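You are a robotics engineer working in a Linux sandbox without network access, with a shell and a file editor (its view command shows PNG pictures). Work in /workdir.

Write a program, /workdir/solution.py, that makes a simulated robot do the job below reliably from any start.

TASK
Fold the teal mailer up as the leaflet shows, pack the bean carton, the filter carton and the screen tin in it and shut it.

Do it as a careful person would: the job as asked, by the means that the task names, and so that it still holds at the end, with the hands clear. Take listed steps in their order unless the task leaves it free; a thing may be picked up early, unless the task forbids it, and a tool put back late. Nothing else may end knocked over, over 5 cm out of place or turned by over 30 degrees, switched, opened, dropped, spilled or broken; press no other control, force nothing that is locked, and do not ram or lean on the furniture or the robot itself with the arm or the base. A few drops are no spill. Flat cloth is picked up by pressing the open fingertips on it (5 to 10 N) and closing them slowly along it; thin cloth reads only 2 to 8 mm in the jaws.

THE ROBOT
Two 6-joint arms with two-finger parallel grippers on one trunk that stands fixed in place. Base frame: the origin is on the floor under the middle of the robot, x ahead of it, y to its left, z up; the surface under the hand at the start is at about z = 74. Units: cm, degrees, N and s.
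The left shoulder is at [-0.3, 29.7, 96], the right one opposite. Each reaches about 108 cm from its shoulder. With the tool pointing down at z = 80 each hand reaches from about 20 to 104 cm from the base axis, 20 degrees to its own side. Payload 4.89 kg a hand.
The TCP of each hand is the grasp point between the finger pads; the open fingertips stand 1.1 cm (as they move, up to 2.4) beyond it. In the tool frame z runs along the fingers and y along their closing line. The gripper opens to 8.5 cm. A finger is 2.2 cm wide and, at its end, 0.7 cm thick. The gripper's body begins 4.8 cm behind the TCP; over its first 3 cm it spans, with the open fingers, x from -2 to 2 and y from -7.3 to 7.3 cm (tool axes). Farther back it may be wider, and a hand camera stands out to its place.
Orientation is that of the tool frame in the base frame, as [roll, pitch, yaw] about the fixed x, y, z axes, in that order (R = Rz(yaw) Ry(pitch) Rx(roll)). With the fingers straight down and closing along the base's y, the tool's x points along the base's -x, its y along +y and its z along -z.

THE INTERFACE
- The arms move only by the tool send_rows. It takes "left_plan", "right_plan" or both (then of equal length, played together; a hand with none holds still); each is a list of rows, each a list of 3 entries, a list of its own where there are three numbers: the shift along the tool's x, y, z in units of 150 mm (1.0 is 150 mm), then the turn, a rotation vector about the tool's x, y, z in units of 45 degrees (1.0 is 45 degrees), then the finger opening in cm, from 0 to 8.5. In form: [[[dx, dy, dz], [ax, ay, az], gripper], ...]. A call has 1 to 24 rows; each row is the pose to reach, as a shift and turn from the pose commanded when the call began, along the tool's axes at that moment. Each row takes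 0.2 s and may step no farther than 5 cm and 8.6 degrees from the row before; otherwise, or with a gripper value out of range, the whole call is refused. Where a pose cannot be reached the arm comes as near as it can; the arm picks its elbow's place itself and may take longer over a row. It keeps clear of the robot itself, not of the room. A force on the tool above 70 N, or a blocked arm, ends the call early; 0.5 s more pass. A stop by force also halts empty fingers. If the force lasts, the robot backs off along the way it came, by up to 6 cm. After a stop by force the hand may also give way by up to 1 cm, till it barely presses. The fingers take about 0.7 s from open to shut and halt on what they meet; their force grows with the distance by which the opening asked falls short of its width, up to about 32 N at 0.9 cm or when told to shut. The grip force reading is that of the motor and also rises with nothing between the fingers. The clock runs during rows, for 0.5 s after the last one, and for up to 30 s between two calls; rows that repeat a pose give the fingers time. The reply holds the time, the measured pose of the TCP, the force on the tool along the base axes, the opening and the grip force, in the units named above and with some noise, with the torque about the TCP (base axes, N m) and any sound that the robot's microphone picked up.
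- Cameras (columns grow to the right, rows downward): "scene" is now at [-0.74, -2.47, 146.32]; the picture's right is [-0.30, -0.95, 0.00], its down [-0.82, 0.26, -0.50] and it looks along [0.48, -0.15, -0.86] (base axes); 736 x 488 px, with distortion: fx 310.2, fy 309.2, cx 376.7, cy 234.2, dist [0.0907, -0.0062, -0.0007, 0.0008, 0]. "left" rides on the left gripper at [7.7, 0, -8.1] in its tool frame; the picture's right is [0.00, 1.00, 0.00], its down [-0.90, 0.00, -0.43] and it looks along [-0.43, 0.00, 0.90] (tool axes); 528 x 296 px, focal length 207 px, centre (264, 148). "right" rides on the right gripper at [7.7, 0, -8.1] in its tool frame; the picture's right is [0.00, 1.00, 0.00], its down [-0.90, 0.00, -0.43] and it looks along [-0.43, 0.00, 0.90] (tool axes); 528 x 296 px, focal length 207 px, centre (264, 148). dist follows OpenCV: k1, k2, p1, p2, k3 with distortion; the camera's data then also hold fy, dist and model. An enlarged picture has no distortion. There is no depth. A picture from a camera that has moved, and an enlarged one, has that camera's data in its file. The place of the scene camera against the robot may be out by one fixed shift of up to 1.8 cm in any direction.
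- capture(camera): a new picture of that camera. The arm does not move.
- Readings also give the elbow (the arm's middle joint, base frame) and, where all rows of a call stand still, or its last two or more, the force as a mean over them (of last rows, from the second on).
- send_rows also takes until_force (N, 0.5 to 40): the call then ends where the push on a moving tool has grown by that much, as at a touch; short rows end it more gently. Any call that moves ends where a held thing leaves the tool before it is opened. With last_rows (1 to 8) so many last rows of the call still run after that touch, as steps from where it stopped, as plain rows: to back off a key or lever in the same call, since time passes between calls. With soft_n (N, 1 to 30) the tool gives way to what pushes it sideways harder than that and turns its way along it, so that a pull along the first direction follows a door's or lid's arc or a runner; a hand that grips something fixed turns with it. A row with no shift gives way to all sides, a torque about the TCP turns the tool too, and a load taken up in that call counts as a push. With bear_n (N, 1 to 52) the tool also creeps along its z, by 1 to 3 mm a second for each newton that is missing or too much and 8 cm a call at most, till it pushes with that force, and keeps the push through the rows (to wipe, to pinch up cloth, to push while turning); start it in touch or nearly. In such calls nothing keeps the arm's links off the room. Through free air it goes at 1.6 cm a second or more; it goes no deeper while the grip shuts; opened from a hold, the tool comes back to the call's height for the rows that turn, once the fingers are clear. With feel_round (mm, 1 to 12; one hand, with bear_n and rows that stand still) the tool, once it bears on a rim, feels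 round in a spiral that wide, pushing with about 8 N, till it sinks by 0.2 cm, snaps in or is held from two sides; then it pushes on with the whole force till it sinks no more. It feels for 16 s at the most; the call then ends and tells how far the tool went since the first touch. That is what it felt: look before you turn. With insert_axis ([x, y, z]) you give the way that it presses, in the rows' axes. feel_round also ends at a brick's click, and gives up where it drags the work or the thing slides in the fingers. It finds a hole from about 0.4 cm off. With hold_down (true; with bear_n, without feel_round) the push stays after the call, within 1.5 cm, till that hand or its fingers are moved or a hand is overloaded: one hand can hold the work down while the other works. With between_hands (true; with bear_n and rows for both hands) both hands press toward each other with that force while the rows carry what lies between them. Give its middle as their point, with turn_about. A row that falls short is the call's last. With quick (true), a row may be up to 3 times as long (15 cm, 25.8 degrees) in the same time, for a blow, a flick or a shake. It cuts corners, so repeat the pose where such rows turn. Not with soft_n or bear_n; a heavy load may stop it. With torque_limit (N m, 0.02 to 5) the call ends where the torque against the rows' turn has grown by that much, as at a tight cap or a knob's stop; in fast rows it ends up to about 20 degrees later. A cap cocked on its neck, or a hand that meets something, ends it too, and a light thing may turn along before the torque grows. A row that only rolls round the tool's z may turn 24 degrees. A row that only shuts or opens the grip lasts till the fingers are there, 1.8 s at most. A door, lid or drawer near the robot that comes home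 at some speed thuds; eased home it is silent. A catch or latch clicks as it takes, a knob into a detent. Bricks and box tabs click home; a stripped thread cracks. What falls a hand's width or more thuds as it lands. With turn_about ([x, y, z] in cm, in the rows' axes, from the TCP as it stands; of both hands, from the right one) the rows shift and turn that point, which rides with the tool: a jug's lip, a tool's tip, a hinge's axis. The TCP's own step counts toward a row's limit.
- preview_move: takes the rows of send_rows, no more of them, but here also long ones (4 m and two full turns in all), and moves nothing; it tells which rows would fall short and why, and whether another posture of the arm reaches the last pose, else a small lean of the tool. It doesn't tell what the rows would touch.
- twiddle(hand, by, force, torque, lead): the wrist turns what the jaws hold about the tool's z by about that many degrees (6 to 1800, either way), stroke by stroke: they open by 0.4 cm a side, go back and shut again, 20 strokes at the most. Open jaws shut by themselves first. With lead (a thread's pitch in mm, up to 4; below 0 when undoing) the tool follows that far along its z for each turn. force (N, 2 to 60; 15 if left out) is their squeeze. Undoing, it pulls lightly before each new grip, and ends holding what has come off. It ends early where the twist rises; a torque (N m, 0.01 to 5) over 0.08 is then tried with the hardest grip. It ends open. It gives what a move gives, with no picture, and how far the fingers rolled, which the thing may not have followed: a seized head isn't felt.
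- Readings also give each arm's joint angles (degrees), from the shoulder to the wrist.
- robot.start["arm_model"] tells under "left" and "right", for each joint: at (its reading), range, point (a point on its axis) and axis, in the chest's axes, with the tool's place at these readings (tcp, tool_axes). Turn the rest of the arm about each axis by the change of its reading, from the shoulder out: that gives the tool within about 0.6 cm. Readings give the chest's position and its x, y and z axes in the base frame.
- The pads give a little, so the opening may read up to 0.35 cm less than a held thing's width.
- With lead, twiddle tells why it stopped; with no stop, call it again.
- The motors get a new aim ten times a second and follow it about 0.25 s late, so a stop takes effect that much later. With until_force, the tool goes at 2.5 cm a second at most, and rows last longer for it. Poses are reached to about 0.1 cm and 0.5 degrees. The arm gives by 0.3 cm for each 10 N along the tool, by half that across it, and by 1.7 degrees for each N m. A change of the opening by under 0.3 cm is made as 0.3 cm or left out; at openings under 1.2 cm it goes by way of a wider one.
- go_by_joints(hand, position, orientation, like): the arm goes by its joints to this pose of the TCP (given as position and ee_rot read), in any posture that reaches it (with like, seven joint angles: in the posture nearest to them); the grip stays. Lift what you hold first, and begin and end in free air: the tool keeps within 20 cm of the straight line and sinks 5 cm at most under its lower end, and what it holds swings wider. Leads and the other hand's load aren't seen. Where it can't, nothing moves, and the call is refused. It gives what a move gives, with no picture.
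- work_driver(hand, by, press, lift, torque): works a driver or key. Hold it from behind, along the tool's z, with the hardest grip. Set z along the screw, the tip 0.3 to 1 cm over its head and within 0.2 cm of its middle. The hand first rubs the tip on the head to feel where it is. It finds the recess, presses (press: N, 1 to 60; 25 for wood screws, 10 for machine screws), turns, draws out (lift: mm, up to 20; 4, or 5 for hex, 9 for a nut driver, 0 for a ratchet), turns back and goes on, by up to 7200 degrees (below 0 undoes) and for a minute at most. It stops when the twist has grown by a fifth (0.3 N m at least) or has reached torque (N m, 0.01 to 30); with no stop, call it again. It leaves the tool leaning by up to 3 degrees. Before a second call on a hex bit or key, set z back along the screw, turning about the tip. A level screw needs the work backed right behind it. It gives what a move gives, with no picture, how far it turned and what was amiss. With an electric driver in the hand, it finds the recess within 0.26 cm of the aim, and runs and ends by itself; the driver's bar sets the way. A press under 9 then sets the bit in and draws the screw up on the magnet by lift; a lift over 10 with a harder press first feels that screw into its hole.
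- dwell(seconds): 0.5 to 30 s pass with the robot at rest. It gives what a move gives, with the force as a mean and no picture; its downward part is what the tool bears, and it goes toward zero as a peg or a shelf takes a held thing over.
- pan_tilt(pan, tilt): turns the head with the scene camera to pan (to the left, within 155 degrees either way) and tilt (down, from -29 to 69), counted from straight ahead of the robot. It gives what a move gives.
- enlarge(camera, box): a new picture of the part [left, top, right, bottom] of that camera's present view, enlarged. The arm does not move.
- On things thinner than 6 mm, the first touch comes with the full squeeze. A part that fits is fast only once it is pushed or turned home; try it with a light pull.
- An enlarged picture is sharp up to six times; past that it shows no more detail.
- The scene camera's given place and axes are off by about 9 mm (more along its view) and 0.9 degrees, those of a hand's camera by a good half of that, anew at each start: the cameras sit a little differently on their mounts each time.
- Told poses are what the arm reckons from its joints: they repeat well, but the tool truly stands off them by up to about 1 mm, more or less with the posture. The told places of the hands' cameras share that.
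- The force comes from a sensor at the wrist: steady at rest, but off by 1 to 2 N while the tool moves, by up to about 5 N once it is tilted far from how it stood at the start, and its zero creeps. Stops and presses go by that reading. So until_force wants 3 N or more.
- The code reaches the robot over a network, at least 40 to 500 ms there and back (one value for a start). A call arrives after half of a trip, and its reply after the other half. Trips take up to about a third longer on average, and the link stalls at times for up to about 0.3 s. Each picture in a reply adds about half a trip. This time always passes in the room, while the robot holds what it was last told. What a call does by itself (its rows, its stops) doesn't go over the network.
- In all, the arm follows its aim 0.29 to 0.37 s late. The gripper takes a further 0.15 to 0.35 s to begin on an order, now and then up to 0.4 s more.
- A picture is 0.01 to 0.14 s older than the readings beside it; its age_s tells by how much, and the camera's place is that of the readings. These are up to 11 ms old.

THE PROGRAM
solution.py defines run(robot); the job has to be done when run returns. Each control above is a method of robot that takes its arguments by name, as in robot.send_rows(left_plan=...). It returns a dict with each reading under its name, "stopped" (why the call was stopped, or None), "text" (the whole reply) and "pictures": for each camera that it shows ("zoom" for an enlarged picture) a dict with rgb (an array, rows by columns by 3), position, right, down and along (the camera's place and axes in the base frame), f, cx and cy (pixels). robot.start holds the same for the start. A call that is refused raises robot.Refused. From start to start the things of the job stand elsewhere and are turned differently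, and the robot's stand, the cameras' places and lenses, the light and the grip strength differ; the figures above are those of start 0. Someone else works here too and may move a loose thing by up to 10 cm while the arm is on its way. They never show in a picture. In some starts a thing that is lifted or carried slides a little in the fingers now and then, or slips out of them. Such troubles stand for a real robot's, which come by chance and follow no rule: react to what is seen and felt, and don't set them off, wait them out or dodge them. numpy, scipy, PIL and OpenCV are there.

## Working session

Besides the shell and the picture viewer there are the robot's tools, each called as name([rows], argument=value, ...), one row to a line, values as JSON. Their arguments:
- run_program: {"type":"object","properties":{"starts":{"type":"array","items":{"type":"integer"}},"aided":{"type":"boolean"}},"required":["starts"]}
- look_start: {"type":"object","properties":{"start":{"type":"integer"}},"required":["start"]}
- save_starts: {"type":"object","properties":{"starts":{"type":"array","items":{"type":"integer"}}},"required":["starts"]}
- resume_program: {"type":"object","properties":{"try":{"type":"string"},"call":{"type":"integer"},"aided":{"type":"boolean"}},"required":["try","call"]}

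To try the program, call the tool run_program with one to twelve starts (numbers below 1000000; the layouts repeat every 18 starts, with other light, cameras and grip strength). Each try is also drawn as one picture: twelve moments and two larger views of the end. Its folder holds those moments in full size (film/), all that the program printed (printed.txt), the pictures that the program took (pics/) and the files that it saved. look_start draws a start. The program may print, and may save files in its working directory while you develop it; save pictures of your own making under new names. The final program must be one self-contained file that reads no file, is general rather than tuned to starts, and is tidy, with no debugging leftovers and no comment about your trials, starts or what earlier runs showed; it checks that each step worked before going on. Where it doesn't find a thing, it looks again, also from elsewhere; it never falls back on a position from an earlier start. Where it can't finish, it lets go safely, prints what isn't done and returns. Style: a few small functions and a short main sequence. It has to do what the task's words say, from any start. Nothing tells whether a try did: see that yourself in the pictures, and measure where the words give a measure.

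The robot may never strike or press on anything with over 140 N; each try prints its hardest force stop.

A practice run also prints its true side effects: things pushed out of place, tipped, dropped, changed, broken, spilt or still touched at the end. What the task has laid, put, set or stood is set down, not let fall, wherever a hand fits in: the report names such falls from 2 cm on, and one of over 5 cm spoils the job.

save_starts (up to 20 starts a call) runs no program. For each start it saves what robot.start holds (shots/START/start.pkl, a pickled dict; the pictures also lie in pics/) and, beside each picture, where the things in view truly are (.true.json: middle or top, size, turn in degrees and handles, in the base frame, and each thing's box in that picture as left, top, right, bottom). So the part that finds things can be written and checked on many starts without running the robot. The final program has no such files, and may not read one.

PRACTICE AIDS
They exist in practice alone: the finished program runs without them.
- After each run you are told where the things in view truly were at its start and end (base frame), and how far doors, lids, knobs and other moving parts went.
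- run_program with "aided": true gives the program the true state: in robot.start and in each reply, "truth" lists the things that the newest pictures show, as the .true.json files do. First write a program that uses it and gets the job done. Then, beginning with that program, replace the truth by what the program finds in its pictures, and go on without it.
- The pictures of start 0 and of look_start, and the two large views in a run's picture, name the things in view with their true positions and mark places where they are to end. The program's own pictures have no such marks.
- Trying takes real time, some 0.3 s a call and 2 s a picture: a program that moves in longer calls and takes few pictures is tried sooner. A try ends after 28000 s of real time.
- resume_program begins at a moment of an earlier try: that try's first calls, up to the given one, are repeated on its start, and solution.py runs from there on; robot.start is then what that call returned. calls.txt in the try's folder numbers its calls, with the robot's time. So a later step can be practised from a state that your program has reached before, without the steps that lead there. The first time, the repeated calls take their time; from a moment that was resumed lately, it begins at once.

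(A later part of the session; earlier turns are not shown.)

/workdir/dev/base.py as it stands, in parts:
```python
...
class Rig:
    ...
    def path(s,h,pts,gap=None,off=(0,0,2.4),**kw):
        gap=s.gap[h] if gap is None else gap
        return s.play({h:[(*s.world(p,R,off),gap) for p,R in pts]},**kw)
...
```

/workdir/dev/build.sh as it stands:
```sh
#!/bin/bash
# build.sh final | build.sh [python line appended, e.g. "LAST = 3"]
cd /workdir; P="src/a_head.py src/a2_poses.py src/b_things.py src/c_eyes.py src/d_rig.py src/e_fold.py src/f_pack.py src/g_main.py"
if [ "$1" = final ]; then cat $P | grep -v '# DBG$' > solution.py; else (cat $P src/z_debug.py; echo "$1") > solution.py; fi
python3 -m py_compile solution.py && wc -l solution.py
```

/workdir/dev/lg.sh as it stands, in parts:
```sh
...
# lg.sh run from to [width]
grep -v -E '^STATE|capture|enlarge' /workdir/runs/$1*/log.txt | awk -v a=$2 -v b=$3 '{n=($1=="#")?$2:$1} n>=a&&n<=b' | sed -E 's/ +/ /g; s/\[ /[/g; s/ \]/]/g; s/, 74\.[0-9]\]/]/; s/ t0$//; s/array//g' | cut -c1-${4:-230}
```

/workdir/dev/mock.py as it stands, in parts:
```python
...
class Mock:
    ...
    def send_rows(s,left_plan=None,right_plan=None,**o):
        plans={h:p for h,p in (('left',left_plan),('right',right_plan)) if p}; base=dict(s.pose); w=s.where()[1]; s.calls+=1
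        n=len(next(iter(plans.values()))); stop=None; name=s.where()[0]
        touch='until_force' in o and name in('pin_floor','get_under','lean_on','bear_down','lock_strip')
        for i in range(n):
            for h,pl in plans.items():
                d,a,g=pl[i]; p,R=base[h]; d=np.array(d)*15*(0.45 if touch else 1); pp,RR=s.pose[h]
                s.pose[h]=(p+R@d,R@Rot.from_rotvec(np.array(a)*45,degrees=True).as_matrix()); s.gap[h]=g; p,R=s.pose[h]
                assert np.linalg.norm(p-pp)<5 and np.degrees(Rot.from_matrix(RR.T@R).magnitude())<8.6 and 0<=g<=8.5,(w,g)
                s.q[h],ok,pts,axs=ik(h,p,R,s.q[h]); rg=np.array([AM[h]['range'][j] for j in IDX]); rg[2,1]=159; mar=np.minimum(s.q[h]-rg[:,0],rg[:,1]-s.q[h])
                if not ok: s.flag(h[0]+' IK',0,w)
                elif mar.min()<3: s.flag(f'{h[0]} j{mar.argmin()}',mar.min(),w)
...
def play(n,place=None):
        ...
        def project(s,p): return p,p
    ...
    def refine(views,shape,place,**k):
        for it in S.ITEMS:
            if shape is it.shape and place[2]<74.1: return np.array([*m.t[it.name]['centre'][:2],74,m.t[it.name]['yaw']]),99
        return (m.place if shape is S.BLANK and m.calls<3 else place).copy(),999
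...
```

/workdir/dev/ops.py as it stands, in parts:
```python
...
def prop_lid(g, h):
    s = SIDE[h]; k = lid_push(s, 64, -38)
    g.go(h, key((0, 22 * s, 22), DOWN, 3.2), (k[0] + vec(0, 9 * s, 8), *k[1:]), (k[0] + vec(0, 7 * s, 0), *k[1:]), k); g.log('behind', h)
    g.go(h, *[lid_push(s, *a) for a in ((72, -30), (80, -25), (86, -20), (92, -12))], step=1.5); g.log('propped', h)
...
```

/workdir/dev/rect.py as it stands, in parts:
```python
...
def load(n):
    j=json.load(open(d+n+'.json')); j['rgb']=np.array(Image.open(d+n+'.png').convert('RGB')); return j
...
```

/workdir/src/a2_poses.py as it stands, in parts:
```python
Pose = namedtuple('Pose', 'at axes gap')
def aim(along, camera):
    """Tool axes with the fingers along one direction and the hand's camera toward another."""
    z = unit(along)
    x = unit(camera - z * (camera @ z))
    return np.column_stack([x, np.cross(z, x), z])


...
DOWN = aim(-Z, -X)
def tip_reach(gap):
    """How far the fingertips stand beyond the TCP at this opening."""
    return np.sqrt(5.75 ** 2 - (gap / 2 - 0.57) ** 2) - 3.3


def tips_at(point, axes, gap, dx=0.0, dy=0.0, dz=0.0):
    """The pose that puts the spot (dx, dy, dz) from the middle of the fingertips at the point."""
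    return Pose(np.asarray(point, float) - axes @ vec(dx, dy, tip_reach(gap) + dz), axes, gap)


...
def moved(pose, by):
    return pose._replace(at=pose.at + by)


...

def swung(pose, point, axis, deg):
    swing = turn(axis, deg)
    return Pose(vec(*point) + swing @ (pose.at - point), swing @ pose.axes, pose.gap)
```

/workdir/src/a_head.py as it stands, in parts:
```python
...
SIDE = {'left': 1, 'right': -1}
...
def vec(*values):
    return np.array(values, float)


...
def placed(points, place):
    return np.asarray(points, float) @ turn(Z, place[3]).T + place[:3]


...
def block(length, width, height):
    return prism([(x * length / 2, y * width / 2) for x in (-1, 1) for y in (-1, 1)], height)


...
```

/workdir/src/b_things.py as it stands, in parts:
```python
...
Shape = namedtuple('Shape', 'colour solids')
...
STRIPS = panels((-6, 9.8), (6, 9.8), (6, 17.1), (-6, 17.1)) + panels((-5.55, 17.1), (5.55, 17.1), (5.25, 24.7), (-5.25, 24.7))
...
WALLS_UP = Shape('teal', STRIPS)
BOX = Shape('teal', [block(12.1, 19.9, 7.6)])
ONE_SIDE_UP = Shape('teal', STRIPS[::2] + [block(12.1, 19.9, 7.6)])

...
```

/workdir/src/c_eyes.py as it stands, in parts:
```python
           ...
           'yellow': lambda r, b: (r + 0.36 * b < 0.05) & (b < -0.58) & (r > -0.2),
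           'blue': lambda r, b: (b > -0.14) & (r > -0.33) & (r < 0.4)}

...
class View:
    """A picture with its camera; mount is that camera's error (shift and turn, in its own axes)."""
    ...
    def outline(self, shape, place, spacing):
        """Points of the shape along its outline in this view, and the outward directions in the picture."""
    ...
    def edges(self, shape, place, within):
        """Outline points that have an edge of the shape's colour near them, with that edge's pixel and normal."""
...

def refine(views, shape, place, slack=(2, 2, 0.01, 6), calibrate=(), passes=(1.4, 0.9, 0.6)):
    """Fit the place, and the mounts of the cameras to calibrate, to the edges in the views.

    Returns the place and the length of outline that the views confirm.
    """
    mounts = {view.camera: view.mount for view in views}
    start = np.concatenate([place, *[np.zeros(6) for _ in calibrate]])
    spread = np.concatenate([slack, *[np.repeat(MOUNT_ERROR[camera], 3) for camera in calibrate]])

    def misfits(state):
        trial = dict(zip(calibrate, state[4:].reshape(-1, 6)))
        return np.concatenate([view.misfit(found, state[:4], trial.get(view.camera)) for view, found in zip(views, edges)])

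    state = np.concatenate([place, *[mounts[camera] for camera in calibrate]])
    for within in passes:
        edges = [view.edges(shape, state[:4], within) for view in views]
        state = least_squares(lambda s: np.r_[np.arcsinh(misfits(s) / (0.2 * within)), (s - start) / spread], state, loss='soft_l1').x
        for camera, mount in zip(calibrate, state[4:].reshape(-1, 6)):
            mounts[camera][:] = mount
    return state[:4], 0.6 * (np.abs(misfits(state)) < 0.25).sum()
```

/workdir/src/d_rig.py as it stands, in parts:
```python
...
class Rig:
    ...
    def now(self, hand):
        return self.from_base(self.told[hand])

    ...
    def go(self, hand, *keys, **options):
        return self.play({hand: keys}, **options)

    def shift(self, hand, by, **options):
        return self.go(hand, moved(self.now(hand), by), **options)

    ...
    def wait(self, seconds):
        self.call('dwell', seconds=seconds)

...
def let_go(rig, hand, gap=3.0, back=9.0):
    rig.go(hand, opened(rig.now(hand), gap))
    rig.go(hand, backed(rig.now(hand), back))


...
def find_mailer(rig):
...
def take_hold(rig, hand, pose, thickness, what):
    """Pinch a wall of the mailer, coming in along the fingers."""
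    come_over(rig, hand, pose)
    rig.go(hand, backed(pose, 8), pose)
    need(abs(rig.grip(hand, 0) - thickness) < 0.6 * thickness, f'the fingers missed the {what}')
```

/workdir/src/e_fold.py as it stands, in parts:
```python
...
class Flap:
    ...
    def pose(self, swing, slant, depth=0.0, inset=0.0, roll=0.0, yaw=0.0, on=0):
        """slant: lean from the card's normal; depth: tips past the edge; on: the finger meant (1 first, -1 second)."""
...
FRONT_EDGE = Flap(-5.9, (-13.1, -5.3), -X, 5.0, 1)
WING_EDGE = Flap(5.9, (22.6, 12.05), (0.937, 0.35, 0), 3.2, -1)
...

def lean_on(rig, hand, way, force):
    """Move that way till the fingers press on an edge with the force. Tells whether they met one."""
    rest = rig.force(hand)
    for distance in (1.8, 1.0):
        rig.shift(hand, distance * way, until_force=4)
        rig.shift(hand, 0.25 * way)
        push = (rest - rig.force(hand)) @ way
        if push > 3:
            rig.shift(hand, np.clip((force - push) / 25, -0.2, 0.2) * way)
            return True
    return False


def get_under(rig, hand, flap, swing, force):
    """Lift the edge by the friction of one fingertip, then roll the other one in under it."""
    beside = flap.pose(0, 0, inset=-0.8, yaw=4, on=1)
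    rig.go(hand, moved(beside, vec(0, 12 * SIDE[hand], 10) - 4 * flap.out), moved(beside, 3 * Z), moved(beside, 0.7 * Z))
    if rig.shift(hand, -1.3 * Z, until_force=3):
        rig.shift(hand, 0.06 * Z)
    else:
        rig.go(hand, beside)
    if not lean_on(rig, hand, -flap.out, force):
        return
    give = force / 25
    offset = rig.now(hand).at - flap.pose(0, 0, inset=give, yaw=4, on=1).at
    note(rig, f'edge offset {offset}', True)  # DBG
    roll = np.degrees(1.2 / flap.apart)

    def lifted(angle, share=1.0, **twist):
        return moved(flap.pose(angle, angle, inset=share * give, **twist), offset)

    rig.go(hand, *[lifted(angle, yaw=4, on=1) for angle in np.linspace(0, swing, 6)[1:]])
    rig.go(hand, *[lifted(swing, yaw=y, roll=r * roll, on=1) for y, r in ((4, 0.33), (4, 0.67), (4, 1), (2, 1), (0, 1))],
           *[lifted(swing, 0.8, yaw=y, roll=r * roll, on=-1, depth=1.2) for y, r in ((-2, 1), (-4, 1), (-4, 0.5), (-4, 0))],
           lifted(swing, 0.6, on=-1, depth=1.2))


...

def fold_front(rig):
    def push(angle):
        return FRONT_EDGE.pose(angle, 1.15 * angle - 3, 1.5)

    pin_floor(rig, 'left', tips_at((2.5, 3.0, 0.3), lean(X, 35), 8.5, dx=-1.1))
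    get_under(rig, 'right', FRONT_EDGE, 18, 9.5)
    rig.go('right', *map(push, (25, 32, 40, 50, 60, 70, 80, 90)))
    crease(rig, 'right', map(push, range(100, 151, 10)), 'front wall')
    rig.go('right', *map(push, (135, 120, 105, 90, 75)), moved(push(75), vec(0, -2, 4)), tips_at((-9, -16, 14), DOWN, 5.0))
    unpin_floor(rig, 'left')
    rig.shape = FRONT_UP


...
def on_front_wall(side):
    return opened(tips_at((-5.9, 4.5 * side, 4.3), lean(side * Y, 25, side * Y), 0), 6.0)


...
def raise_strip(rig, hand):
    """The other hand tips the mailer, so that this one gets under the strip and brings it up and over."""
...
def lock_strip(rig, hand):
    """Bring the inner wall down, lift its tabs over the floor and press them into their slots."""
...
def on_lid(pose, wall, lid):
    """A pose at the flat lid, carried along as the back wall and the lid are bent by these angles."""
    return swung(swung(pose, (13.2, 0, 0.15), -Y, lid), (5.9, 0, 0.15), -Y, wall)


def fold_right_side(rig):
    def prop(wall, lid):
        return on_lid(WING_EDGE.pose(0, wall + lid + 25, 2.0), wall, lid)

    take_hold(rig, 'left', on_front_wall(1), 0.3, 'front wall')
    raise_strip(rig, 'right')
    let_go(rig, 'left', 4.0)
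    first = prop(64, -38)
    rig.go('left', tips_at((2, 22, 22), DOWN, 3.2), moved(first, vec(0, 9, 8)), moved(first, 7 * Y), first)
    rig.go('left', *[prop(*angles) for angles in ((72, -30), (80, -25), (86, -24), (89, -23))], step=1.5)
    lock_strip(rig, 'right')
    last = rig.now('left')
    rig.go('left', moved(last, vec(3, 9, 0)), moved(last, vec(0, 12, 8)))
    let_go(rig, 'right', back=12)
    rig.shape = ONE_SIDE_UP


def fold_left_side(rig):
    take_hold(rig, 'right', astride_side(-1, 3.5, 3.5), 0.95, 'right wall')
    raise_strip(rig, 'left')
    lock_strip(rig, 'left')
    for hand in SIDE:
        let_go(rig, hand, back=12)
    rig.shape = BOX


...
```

View /tmp/m.png

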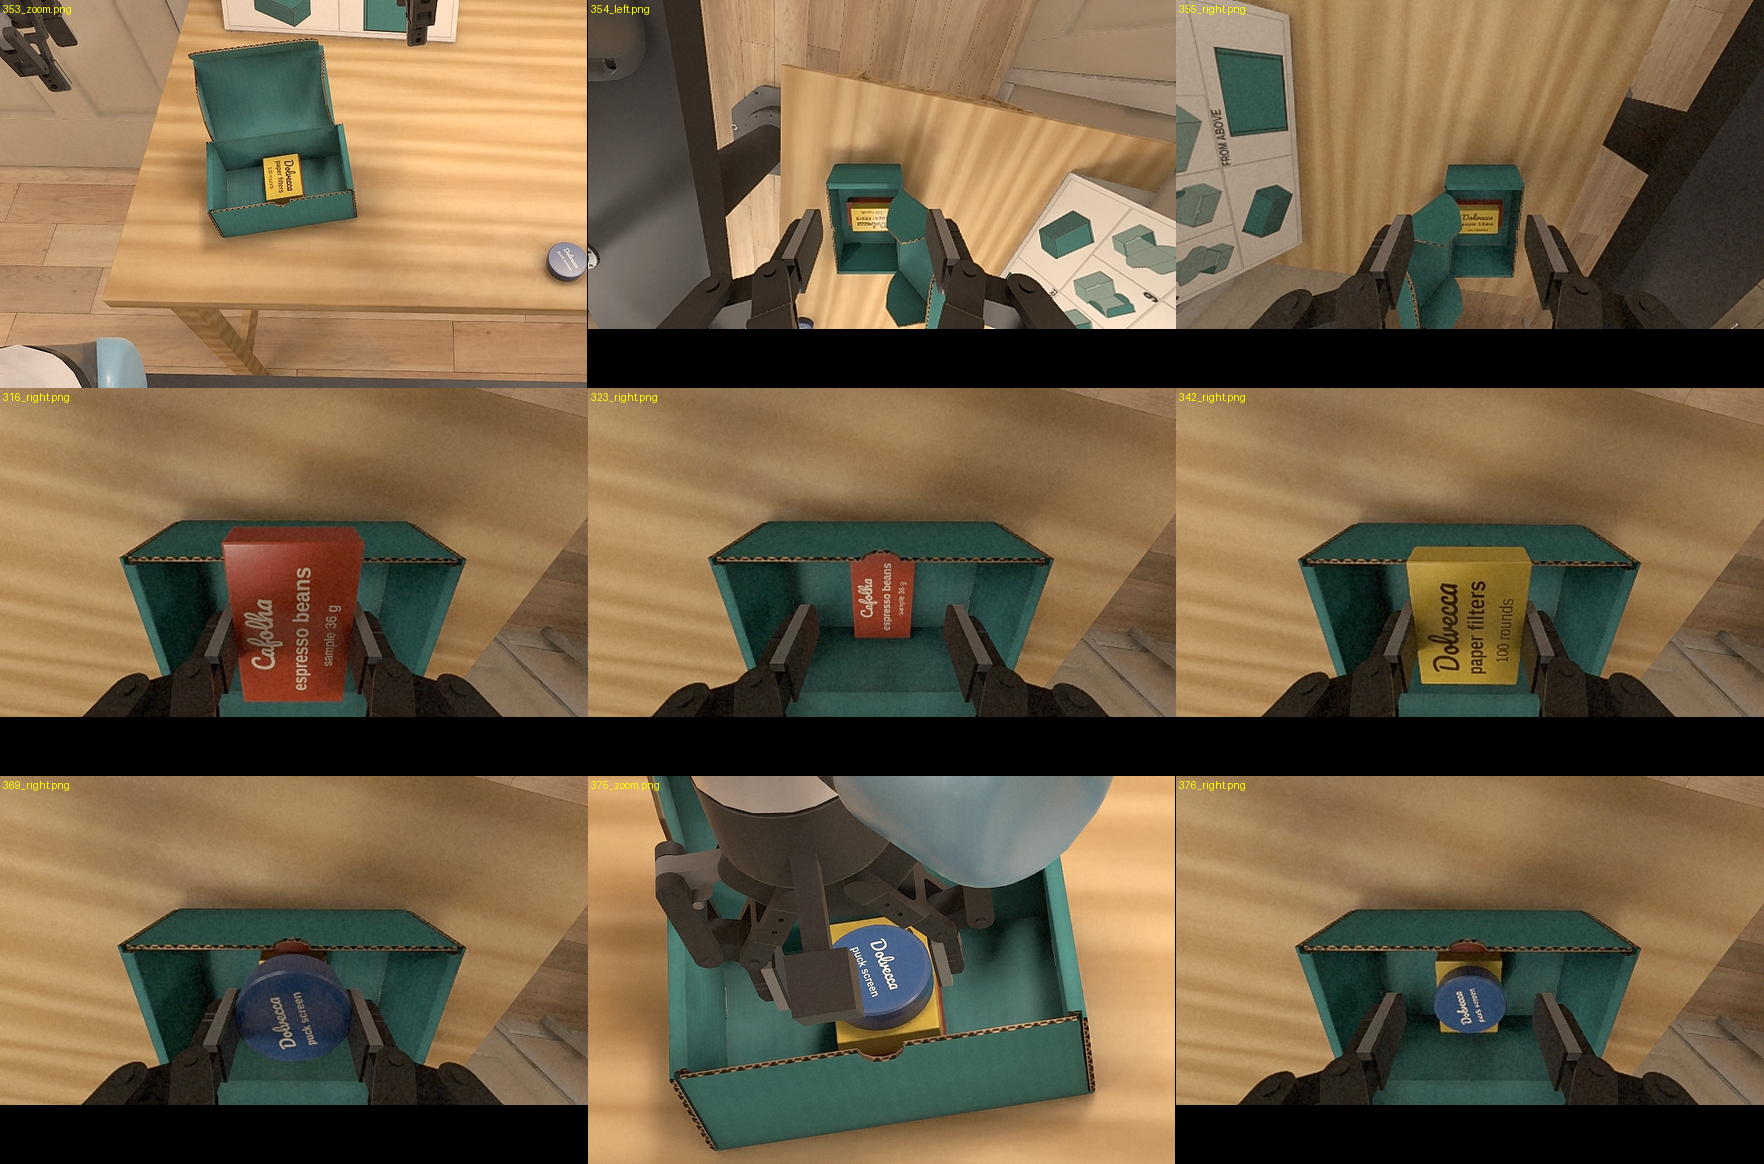

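```bash
cd /workdir; cat > dev/off.py <<'EOF'
import sys,json,glob,re,importlib,numpy as np,cv2
sys.path.insert(0,'/workdir')
from PIL import Image, ImageDraw
import types
S=types.ModuleType('S'); src=''.join(open(f'/workdir/src/{n}.py').read() for n in ('a_head','a2_poses','b_things','c_eyes','d_rig','e_fold','f_pack','g_main'))
exec('\n'.join(l for l in src.split('\n') if not l.endswith('# DBG')),S.__dict__)
np.set_printoptions(precision=2,suppress=True,linewidth=220)
def state(run):
    return [json.loads(l[6:]) for l in open(f'/workdir/runs/{run}/log.txt') if l.startswith('STATE')][-1]
def view(run,name,st=None):
    st=st or state(run); p=f'/workdir/runs/{run}/pics/{name}'; j=json.load(open(p+'.json')); j=j.get('camera',j) if isinstance(j.get('camera'),dict) else j
    pic={k:(np.array(v) if isinstance(v,list) else v) for k,v in j.items()}; pic['rgb']=np.array(Image.open(p+'.png').convert('RGB'))
    cam=name.split('_')[1].replace('zoom','scene')
    return S.View(cam,pic,np.array(st['mounts'][cam]),np.array(st['gains'][cam]))
def overlay(v,shape,place,k=3,within=0.9):
    rgb=v.picture['rgb'].astype(float); m=v.masks[shape.colour][1:-1,1:-1]>0
    im=(255*(rgb/255)**0.7); im[m]=im[m]*0.75+np.array([0,0,64]); im=Image.fromarray(im.astype('uint8')).resize((rgb.shape[1]*k,rgb.shape[0]*k),Image.NEAREST); d=ImageDraw.Draw(im)
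    pts,_=v.outline(shape,place,0.3); px=v.project(S.placed(pts,place))[0]
    for x,y in (px+.5)*k: d.point((x,y),fill=(255,0,0)); d.point((x+1,y),fill=(255,0,0))
    for x,y in (v.edges(shape,place,within)[1]+.5)*k: d.ellipse((x-1.5,y-1.5,x+1.5,y+1.5),fill=(255,255,0))
    lo,hi=px.min(0)*k-40,px.max(0)*k+40
    return im.crop((*lo,*hi))
def side_by_side(ims,out,h=520):
    ims=[i.resize((int(i.width*h/i.height),h)) for i in ims]; W=Image.new('RGB',(sum(i.width for i in ims),h)); x=0
    for i in ims: W.paste(i,(x,0)); x+=i.width
    W.save(out)
EOF
cat runs/041_start9/pics/354_left.json | head -c 600; echo; cat > /tmp/b1.py <<'EOF'
exec(open('/workdir/dev/off.py').read())
run='041_start9'; place=np.array([45.45,16.65,74,10.9])
vs=[view(run,n) for n in ('353_zoom','354_left','355_right','376_right')]
side_by_side([overlay(v,S.BOX,place) for v in vs[:3]],'/tmp/m.png')
for n,(x,y) in (('376_right',(255,205)),('376_right',(280,222)),('369_right',(240,180)),('369_right',(280,230)),('375_zoom',(385,220)),('353_zoom',(705,315)),('376_right',(200,200)),('376_right',(262,260)),('375_zoom',(500,300))):
    v=view(run,n); p=(v.picture['rgb'][y-2:y+3,x-2:x+3]*np.array(state(run)['gains'][v.camera])).mean((0,1))+4; print(n,p,np.log(p[0]/p[1]).round(2),np.log(p[2]/p[1]).round(2))
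EOF
python3 /tmp/b1.py
```

```text
{"position": [42.43, 43.31, 111.74], "right": [0.9808, 0.1952, -0.0008], "down": [0.1767, -0.8858, 0.4291], "along": [0.0831, -0.421, -0.9032], "f": 206.6, "cx": 264.0, "cy": 148.0, "age_s": 0.025}
376_right [130.95 130.12 129.22] 0.01 -0.01
376_right [ 40.63  66.66 100.67] -0.5 0.41
369_right [72.04 77.11 89.85] -0.07 0.15
369_right [63.13 65.16 69.83] -0.03 0.07
375_zoom [ 57.07  79.29 106.8 ] -0.33 0.3
353_zoom [150.63 137.17 130.51] 0.09 -0.05
376_right [29.54 26.83 22.2 ] 0.1 -0.19
376_right [29.38 54.65 44.82] -0.62 -0.2
375_zoom [58.16 92.67 72.39] -0.47 -0.25
```

View /tmp/m.png

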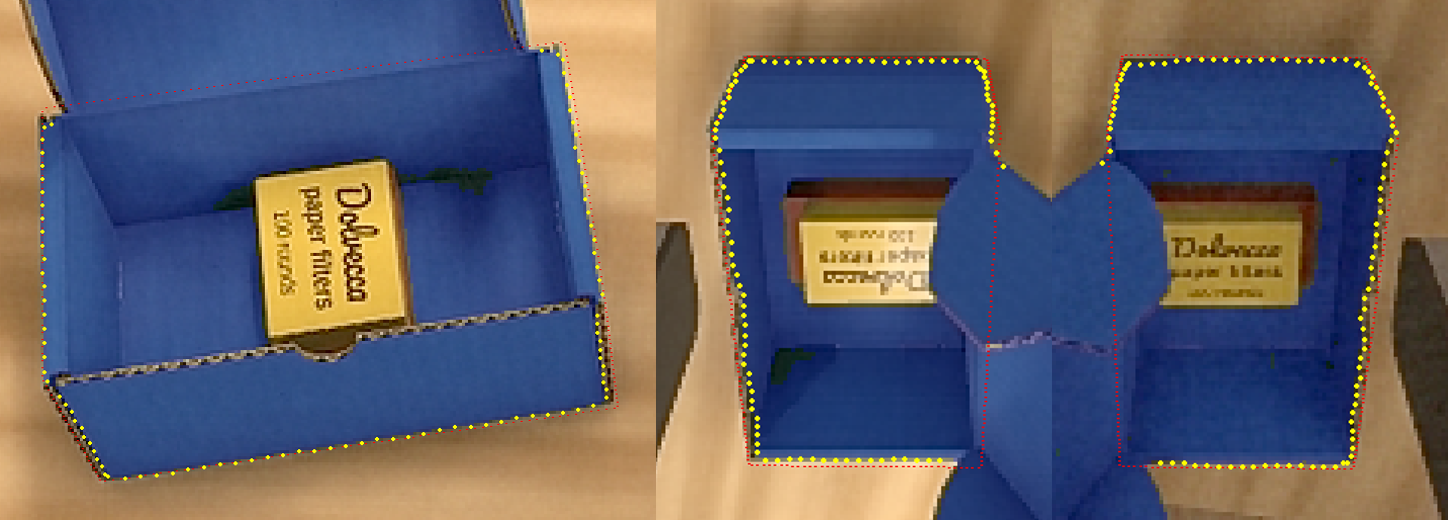

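```bash
cd /workdir; cat > /tmp/b2.py <<'EOF'
exec(open('/workdir/dev/off.py').read())
from scipy.optimize import least_squares
run='041_start9'
sets={(241,242,243):(45.62,16.42,10.2),(259,260,261):(45.5,16.52,10.8),(300,301,302):(45.43,16.62,11),(327,328,329):(45.43,16.62,11),(353,354,355):(45.43,16.62,11)}
def shape(p): 
    xb,yb,xf,xr,yt,zt=p
    return S.Shape('teal',[np.array([(x,y*s,z) for s in (-1,1) for x,y,z in ((-xb,yb,0),(xb,yb,0),(-xf,yt,zt),(xr,yt,zt))])])
V={k:[view(run,f'{n}_{c}') for n,c in zip(k,('zoom','left','right'))] for k in sets}
off=np.array([0.03,0.1,0,0])
for p in ((6.05,9.95,6.05,6.05,9.95,7.6),(6.0,9.9,5.7,5.9,9.85,7.4),(5.95,9.85,5.7,5.9,9.8,7.4),(5.95,9.85,5.65,5.85,9.8,7.3)):
    print(p)
    for k,t in sets.items():
        t=np.array([t[0],t[1],74,t[2]])
        q,seen=S.refine(V[k],shape(p),t,slack=(2,2,0.001,6))
        print('  ',q-t,round(seen),[((S.refine([v],shape(p),q,slack=(2,2,0.001,6))[0]-q)[[0,1,3]]) for v in V[k]])
EOF
python3 /tmp/b2.py
```

```text
(6.05, 9.95, 6.05, 6.05, 9.95, 7.6)
   [ 0.22 -0.02 -0.    0.55] 121 [array([-0.14, -0.01, -0.23]), array([0.11, 0.05, 1.01]), array([-0.02,  0.21, -0.74])]
   [ 0.25 -0.02 -0.    0.43] 122 [array([-0.13, -0.05, -0.36]), array([0.12, 0.04, 1.12]), array([-0.01,  0.2 , -0.4 ])]
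   [ 0.18  0.02 -0.    0.32] 113 [array([-0.1 ,  0.04,  0.08]), array([0.16, 0.04, 1.99]), array([-0.03,  0.23, -1.65])]
   [ 0.2   0.12 -0.   -0.43] 113 [array([-0.12, -0.06,  0.88]), array([ 0.17, -0.12,  3.17]), array([ 0.07,  0.01, -1.33])]
   [ 0.23  0.07 -0.   -0.16] 118 [array([-0.15, -0.  ,  0.68]), array([ 0.12, -0.13,  2.59]), array([-0.01,  0.05, -1.49])]
(6.0, 9.9, 5.7, 5.9, 9.85, 7.4)
   [0.04 0.08 0.   0.47] 140 [array([-0.02,  0.04, -0.21]), array([-0.05, -0.13,  0.14]), array([ 0.09,  0.06, -0.2 ])]
   [ 0.08  0.08 -0.    0.39] 140 [array([-0.05,  0.01, -0.3 ]), array([-0.04, -0.04,  0.23]), array([0.09, 0.03, 0.01])]
   [-0.01  0.07  0.    0.33] 157 [array([ 0.04,  0.02, -0.  ]), array([ 0.08, -0.06,  0.51]), array([-0.08,  0.1 ,  0.1 ])]
   [0.01 0.11 0.   0.45] 152 [array([ 0.01, -0.01, -0.01]), array([ 0.07, -0.08,  0.61]), array([-0.03,  0.08, -0.32])]
   [-0.02  0.13  0.    0.48] 142 [array([ 0.05, -0.03, -0.02]), array([ 0.11, -0.19,  0.44]), array([-0.05,  0.05, -0.21])]
(5.95, 9.85, 5.7, 5.9, 9.8, 7.4)
   [0.01 0.08 0.   0.43] 145 [array([-0.05,  0.09, -0.12]), array([-0.03, -0.12,  0.19]), array([ 0.07,  0.05, -0.14])]
   [0.04 0.09 0.   0.38] 145 [array([-0.07,  0.06, -0.19]), array([-0.01, -0.04,  0.2 ]), array([0.07, 0.02, 0.03])]
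   [-0.02  0.08  0.    0.34] 161 [array([ 0.  ,  0.  , -0.04]), array([ 0.08, -0.06,  0.49]), array([-0.07,  0.1 ,  0.08])]
   [-0.    0.1   0.    0.43] 161 [array([-0.03,  0.  , -0.05]), array([ 0.08, -0.07,  0.65]), array([-0.01,  0.06, -0.24])]
   [-0.03  0.11  0.    0.46] 159 [array([ 0.  , -0.  , -0.06]), array([ 0.1 , -0.11,  0.43]), array([-0.04,  0.04, -0.19])]
(5.95, 9.85, 5.65, 5.85, 9.8, 7.3)
   [-0.01  0.11  0.    0.35] 151 [array([-0.03,  0.09, -0.06]), array([-0.07, -0.21,  0.15]), array([ 0.08,  0.08, -0.21])]
   [0.01 0.11 0.   0.24] 151 [array([-0.05,  0.07, -0.13]), array([-0.04, -0.13,  0.28]), array([0.09, 0.09, 0.01])]
   [-0.06  0.09  0.    0.46] 162 [array([ 0.03, -0.  , -0.11]), array([ 0.06, -0.1 ,  0.11]), array([-0.11,  0.11,  0.11])]
   [-0.03  0.09  0.    0.46] 157 [array([-0.  ,  0.02, -0.09]), array([ 0.06, -0.16,  0.38]), array([-0.05,  0.08, -0.07])]
   [-0.05  0.07  0.    0.5 ] 152 [array([ 0.03,  0.04, -0.07]), array([ 0.07, -0.12,  0.15]), array([-0.08,  0.09,  0.04])]
```

```bash
cd /workdir; python3 - <<'EOF'
def sub(p,a,b):
    s=open(p).read(); assert s.count(a)==1,(p,a,s.count(a)); open(p,'w').write(s.replace(a,b))
sub('src/b_things.py','''BOX = Shape('teal', [block(12.1, 19.9, 7.6)])
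ONE_SIDE_UP = Shape('teal', STRIPS[::2] + [block(12.1, 19.9, 7.6)])''','''BOX = Shape('teal', [np.array([(x, y, z) for x, z in ((-5.95, 0), (5.95, 0), (-5.7, 7.4), (5.9, 7.4)) for y in (-9.82, 9.82)])])
ONE_SIDE_UP = Shape('teal', STRIPS[::2] + BOX.solids)''')
sub('src/c_eyes.py',"slack=(2, 2, 0.01, 6)","slack=(2, 2, 0.001, 6)")
sub('src/c_eyes.py',"(b > -0.14) & (r > -0.33) & (r < 0.4)}","(b > -0.14) & ((r > -0.33) | (b > 0.15)) & (r < 0.4)}")
sub('src/a2_poses.py','''def swung(pose''','''def reflected(pose, side):
    """A pose of the left hand as it is (side 1) or its mirror image for the right hand (side -1)."""
    flip = vec(1, side, 1)
    return Pose(pose.at * flip, pose.axes * np.outer(flip, flip), pose.gap)


def swung(pose''')
p='src/e_fold.py'; s=open(p).read()
a=s.index('def fold_right_side(rig):'); b=s.index('def fold_left_side(')
s=s[:a]+'''def prop_lid(rig, hand):
    """Bring the back wall upright by the edge of a wing."""
    def prop(wall, lid):
        return reflected(on_lid(WING_EDGE.pose(0, wall + lid + 25, 2.0), wall, lid), side)

    side = SIDE[hand]
    first = prop(64, -38)
    rig.go(hand, tips_at((2, 22 * side, 22), DOWN, 3.2), moved(first, vec(0, 9 * side, 8)), moved(first, 7 * side * Y), first)
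    rig.go(hand, *[prop(*angles) for angles in ((72, -30), (80, -25), (86, -24), (89, -23))], step=1.5)


def unprop_lid(rig, hand):
    last = rig.now(hand)
    rig.go(hand, moved(last, vec(3, 9 * SIDE[hand], 0)), moved(last, vec(0, 12 * SIDE[hand], 8)))


def fold_right_side(rig):
    take_hold(rig, 'left', on_front_wall(1), 0.3, 'front wall')
    prop_lid(rig, 'right')  # A sagging back wall would catch its ear on the top of the side wall.
    rig.wait(6)
    unprop_lid(rig, 'right')
    raise_strip(rig, 'right')
    let_go(rig, 'left', 4.0)
    prop_lid(rig, 'left')
    lock_strip(rig, 'right')
    unprop_lid(rig, 'left')
    let_go(rig, 'right', back=12)
    rig.shape = ONE_SIDE_UP


'''+s[b:]
s=s.replace('''def fold_front(rig):
    def push(angle):
        return FRONT_EDGE.pose(angle, 1.15 * angle - 3, 1.5)

''','''def down_to_table(rig, hand, pose):
    """From just above the pose, feel for the table and stay a hair above it."""
    if rig.go(hand, moved(pose, -0.6 * Z), until_force=3):
        rig.shift(hand, 0.06 * Z)
    else:
        rig.go(hand, pose)


def turn_blank(rig):
    """Square the blank up, with a hand in each notch between ear and wing, if its front lies under the left shoulder."""
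    def in_notch(hand, y, z=0.0):
        return reflected(tips_at((13.9, y, z), aim(-Z, Y), 0), SIDE[hand])

    x, y, _ = placed(FRONT_EDGE.spot, rig.place)
    if x < 24 and y > 21:
        rig.play({hand: [in_notch(hand, 19, 14)] for hand in SIDE})
        find_mailer(rig)
        rig.play({hand: [in_notch(hand, 17.5, 0.7)] for hand in SIDE})
        for hand in SIDE:
            down_to_table(rig, hand, in_notch(hand, 17.5))
        poses = {hand: [in_notch(hand, 13.4, rig.now(hand).at[2] - tip_reach(0))] for hand in SIDE}
        rig.play(poses, step=1.0)
        rig.place = np.r_[rig.place[:3] + vec(1, -6, 0), 0]
        rig.play(poses, step=1.0)
        rig.play({hand: [in_notch(hand, 15, 2), in_notch(hand, 19, 14)] for hand in SIDE})


def fold_front(rig):
    def push(angle):
        return FRONT_EDGE.pose(angle, 1.15 * angle - 3, 1.5)

    turn_blank(rig)
''')
s=s.replace('''    if rig.shift(hand, -1.3 * Z, until_force=3):
        rig.shift(hand, 0.06 * Z)
    else:
        rig.go(hand, beside)
    if not lean_on''','''    down_to_table(rig, hand, beside)
    if not lean_on''')
a=s.index('def down_to_table('); b=s.index('def turn_blank(')
f=s[a:b]; s=s[:a]+s[b:]; s=s.replace('def lean_on(',f+'def lean_on(')
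open(p,'w').write(s)
EOF
sed -i "s/name in('pin_floor','get_under',/name in('pin_floor','down_to_table',/" dev/mock.py; dev/build.sh final; python3 dev/mock.py
```

```text
960 solution.py
time [506, 502, 507, 503, 519, 503, 503, 505, 506, 504, 505, 504, 502, 503, 502, 503, 505, 502] calls 241
fold_front:579>get_under:529 r chest : 4(1.6)
fold_front:579>down_to_table:507 r chest : 4(1.6)
fold_front:579>down_to_table:508 r chest : 4(1.6)
fold_right_side:744>prop_lid:733 r IK : 11
fold_right_side:744>prop_lid:733 r table : 11(-0.6)
fold_right_side:744>prop_lid:733 r glass3 : 11(1.9)
fold_right_side:744>prop_lid:734 r IK : 11
fold_right_side:744>prop_lid:734 r table : 11(-10.1)
fold_right_side:744>prop_lid:734 r j2 : 11(1.4)
fold_right_side:747>raise_strip:691 r item9 : 4(0.1)
pack:881>pick_up:858 r j2 : 0(2.6)
pack:881>pick_up:859 r j2 : 0(1.4)
pack:881>pick_up:860 r j2 : 0(1.4)
pack:881>pick_up:859 r glass6 : 0(2.1) 12(2.1) 14(2.2)
pack:881>pick_up:858 r glass2 : 1(1.8) 6(2.4) 9(0.6) 12(0.0)
pack:881>pick_up:859 r glass2 : 1(1.8) 6(2.4) 7(1.8) 9(0.6) 12(0.0)
pack:881>pick_up:860 r glass2 : 1(2.2) 7(1.8) 9(0.9) 12(0.0)
pack:881>pick_up:858 r glass6 : 12(2.1)
pack:881>pick_up:860 r glass6 : 12(2.3)
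pack:881>pick_up:852 r glass2 : 12(2.4)
pack:883 r glass2 : 9(1.1) 12(0.5)
```

```bash
cd /workdir; ls; wc -l src/*.py solution.py; cat dev/build.sh; cat src/a_head.py src/a2_poses.py
```

```text
__pycache__
dev
pics
runs
shots
solution.py
src
start0
   61 src/a2_poses.py
   68 src/a_head.py
   35 src/b_things.py
  113 src/c_eyes.py
  183 src/d_rig.py
  364 src/e_fold.py
  118 src/f_pack.py
   29 src/g_main.py
   33 src/z_debug.py
  960 solution.py
 1964 total
#!/bin/bash
# build.sh final | build.sh [python line appended, e.g. "LAST = 3"]
cd /workdir; P="src/a_head.py src/a2_poses.py src/b_things.py src/c_eyes.py src/d_rig.py src/e_fold.py src/f_pack.py src/g_main.py"
if [ "$1" = final ]; then cat $P | grep -v '# DBG$' > solution.py; else (cat $P src/z_debug.py; echo "$1") > solution.py; fi
python3 -m py_compile solution.py && wc -l solution.py
"""Fold the teal mailer, pack the two cartons and the tin in it and shut it.

Units are cm, degrees and N. The mailer's frame has its origin on the table under the middle
of the mailer's floor, with x toward the lid and y to the left. A pose of a hand is
(position, orientation, opening); a place of a thing is (x, y, z, yaw) in the base frame.
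"""
import re
from collections import namedtuple
from contextlib import suppress

import cv2
import numpy as np
from scipy.optimize import least_squares
from scipy.spatial.transform import Rotation

X, Y, Z = np.eye(3)
TABLE = 74.0
SIDE = {'left': 1, 'right': -1}
OTHER = {'left': 'right', 'right': 'left'}


class Missed(Exception):
    """A step did not have its effect."""


def need(fact, otherwise):
    if not fact:
        raise Missed(otherwise)


# ---------------------------------------------------------------- geometry

def vec(*values):
    return np.array(values, float)


def unit(v):
    return np.asarray(v, float) / np.linalg.norm(v)


def sin(deg):
    return np.sin(np.radians(deg))


def cos(deg):
    return np.cos(np.radians(deg))


def turn(axis, deg):
    return Rotation.from_rotvec(unit(axis) * deg, degrees=True).as_matrix()


def placed(points, place):
    return np.asarray(points, float) @ turn(Z, place[3]).T + place[:3]


def prism(outline, height):
    return np.array([(x, y, z) for x, y in outline for z in (0, height)], float)


def block(length, width, height):
    return prism([(x * length / 2, y * width / 2) for x in (-1, 1) for y in (-1, 1)], height)


def mirrored(outline):
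    return [(x, -y) for x, y in outline]


Pose = namedtuple('Pose', 'at axes gap')


def aim(along, camera):
    """Tool axes with the fingers along one direction and the hand's camera toward another."""
    z = unit(along)
    x = unit(camera - z * (camera @ z))
    return np.column_stack([x, np.cross(z, x), z])


def lean(way, deg, camera=-X):
    """Tool axes with the fingers down and the wrist leaning that way."""
    return aim(-Z * cos(deg) - unit(way) * sin(deg), camera)


DOWN = aim(-Z, -X)


def tip_reach(gap):
    """How far the fingertips stand beyond the TCP at this opening."""
    return np.sqrt(5.75 ** 2 - (gap / 2 - 0.57) ** 2) - 3.3


def tips_at(point, axes, gap, dx=0.0, dy=0.0, dz=0.0):
    """The pose that puts the spot (dx, dy, dz) from the middle of the fingertips at the point."""
    return Pose(np.asarray(point, float) - axes @ vec(dx, dy, tip_reach(gap) + dz), axes, gap)


def against(point, normal, axes, gap, finger=0):
    """The pose in which a fingertip (0: both, shut) touches the plane through the point."""
    if finger:
        corners = [(-0.4, 0), (0.4, 0), (1.1 * finger, -0.7)]
    else:
        corners = [(-0.8, 0), (0.8, 0), (-1.5, -0.7), (1.5, -0.7)]
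    depth = max(-normal @ axes @ vec(x, y, z) for x in (-1.1, 1.1) for y, z in corners)
    return tips_at(point + depth * normal, axes, gap, dy=finger * (gap / 2 + 0.4))


def moved(pose, by):
    return pose._replace(at=pose.at + by)


def backed(pose, by):
    return moved(pose, -by * pose.axes[:, 2])


def opened(pose, gap):
    return pose._replace(gap=gap)


def reflected(pose, side):
    """A pose of the left hand as it is (side 1) or its mirror image for the right hand (side -1)."""
    flip = vec(1, side, 1)
    return Pose(pose.at * flip, pose.axes * np.outer(flip, flip), pose.gap)


def swung(pose, point, axis, deg):
    swing = turn(axis, deg)
    return Pose(vec(*point) + swing @ (pose.at - point), swing @ pose.axes, pose.gap)
```

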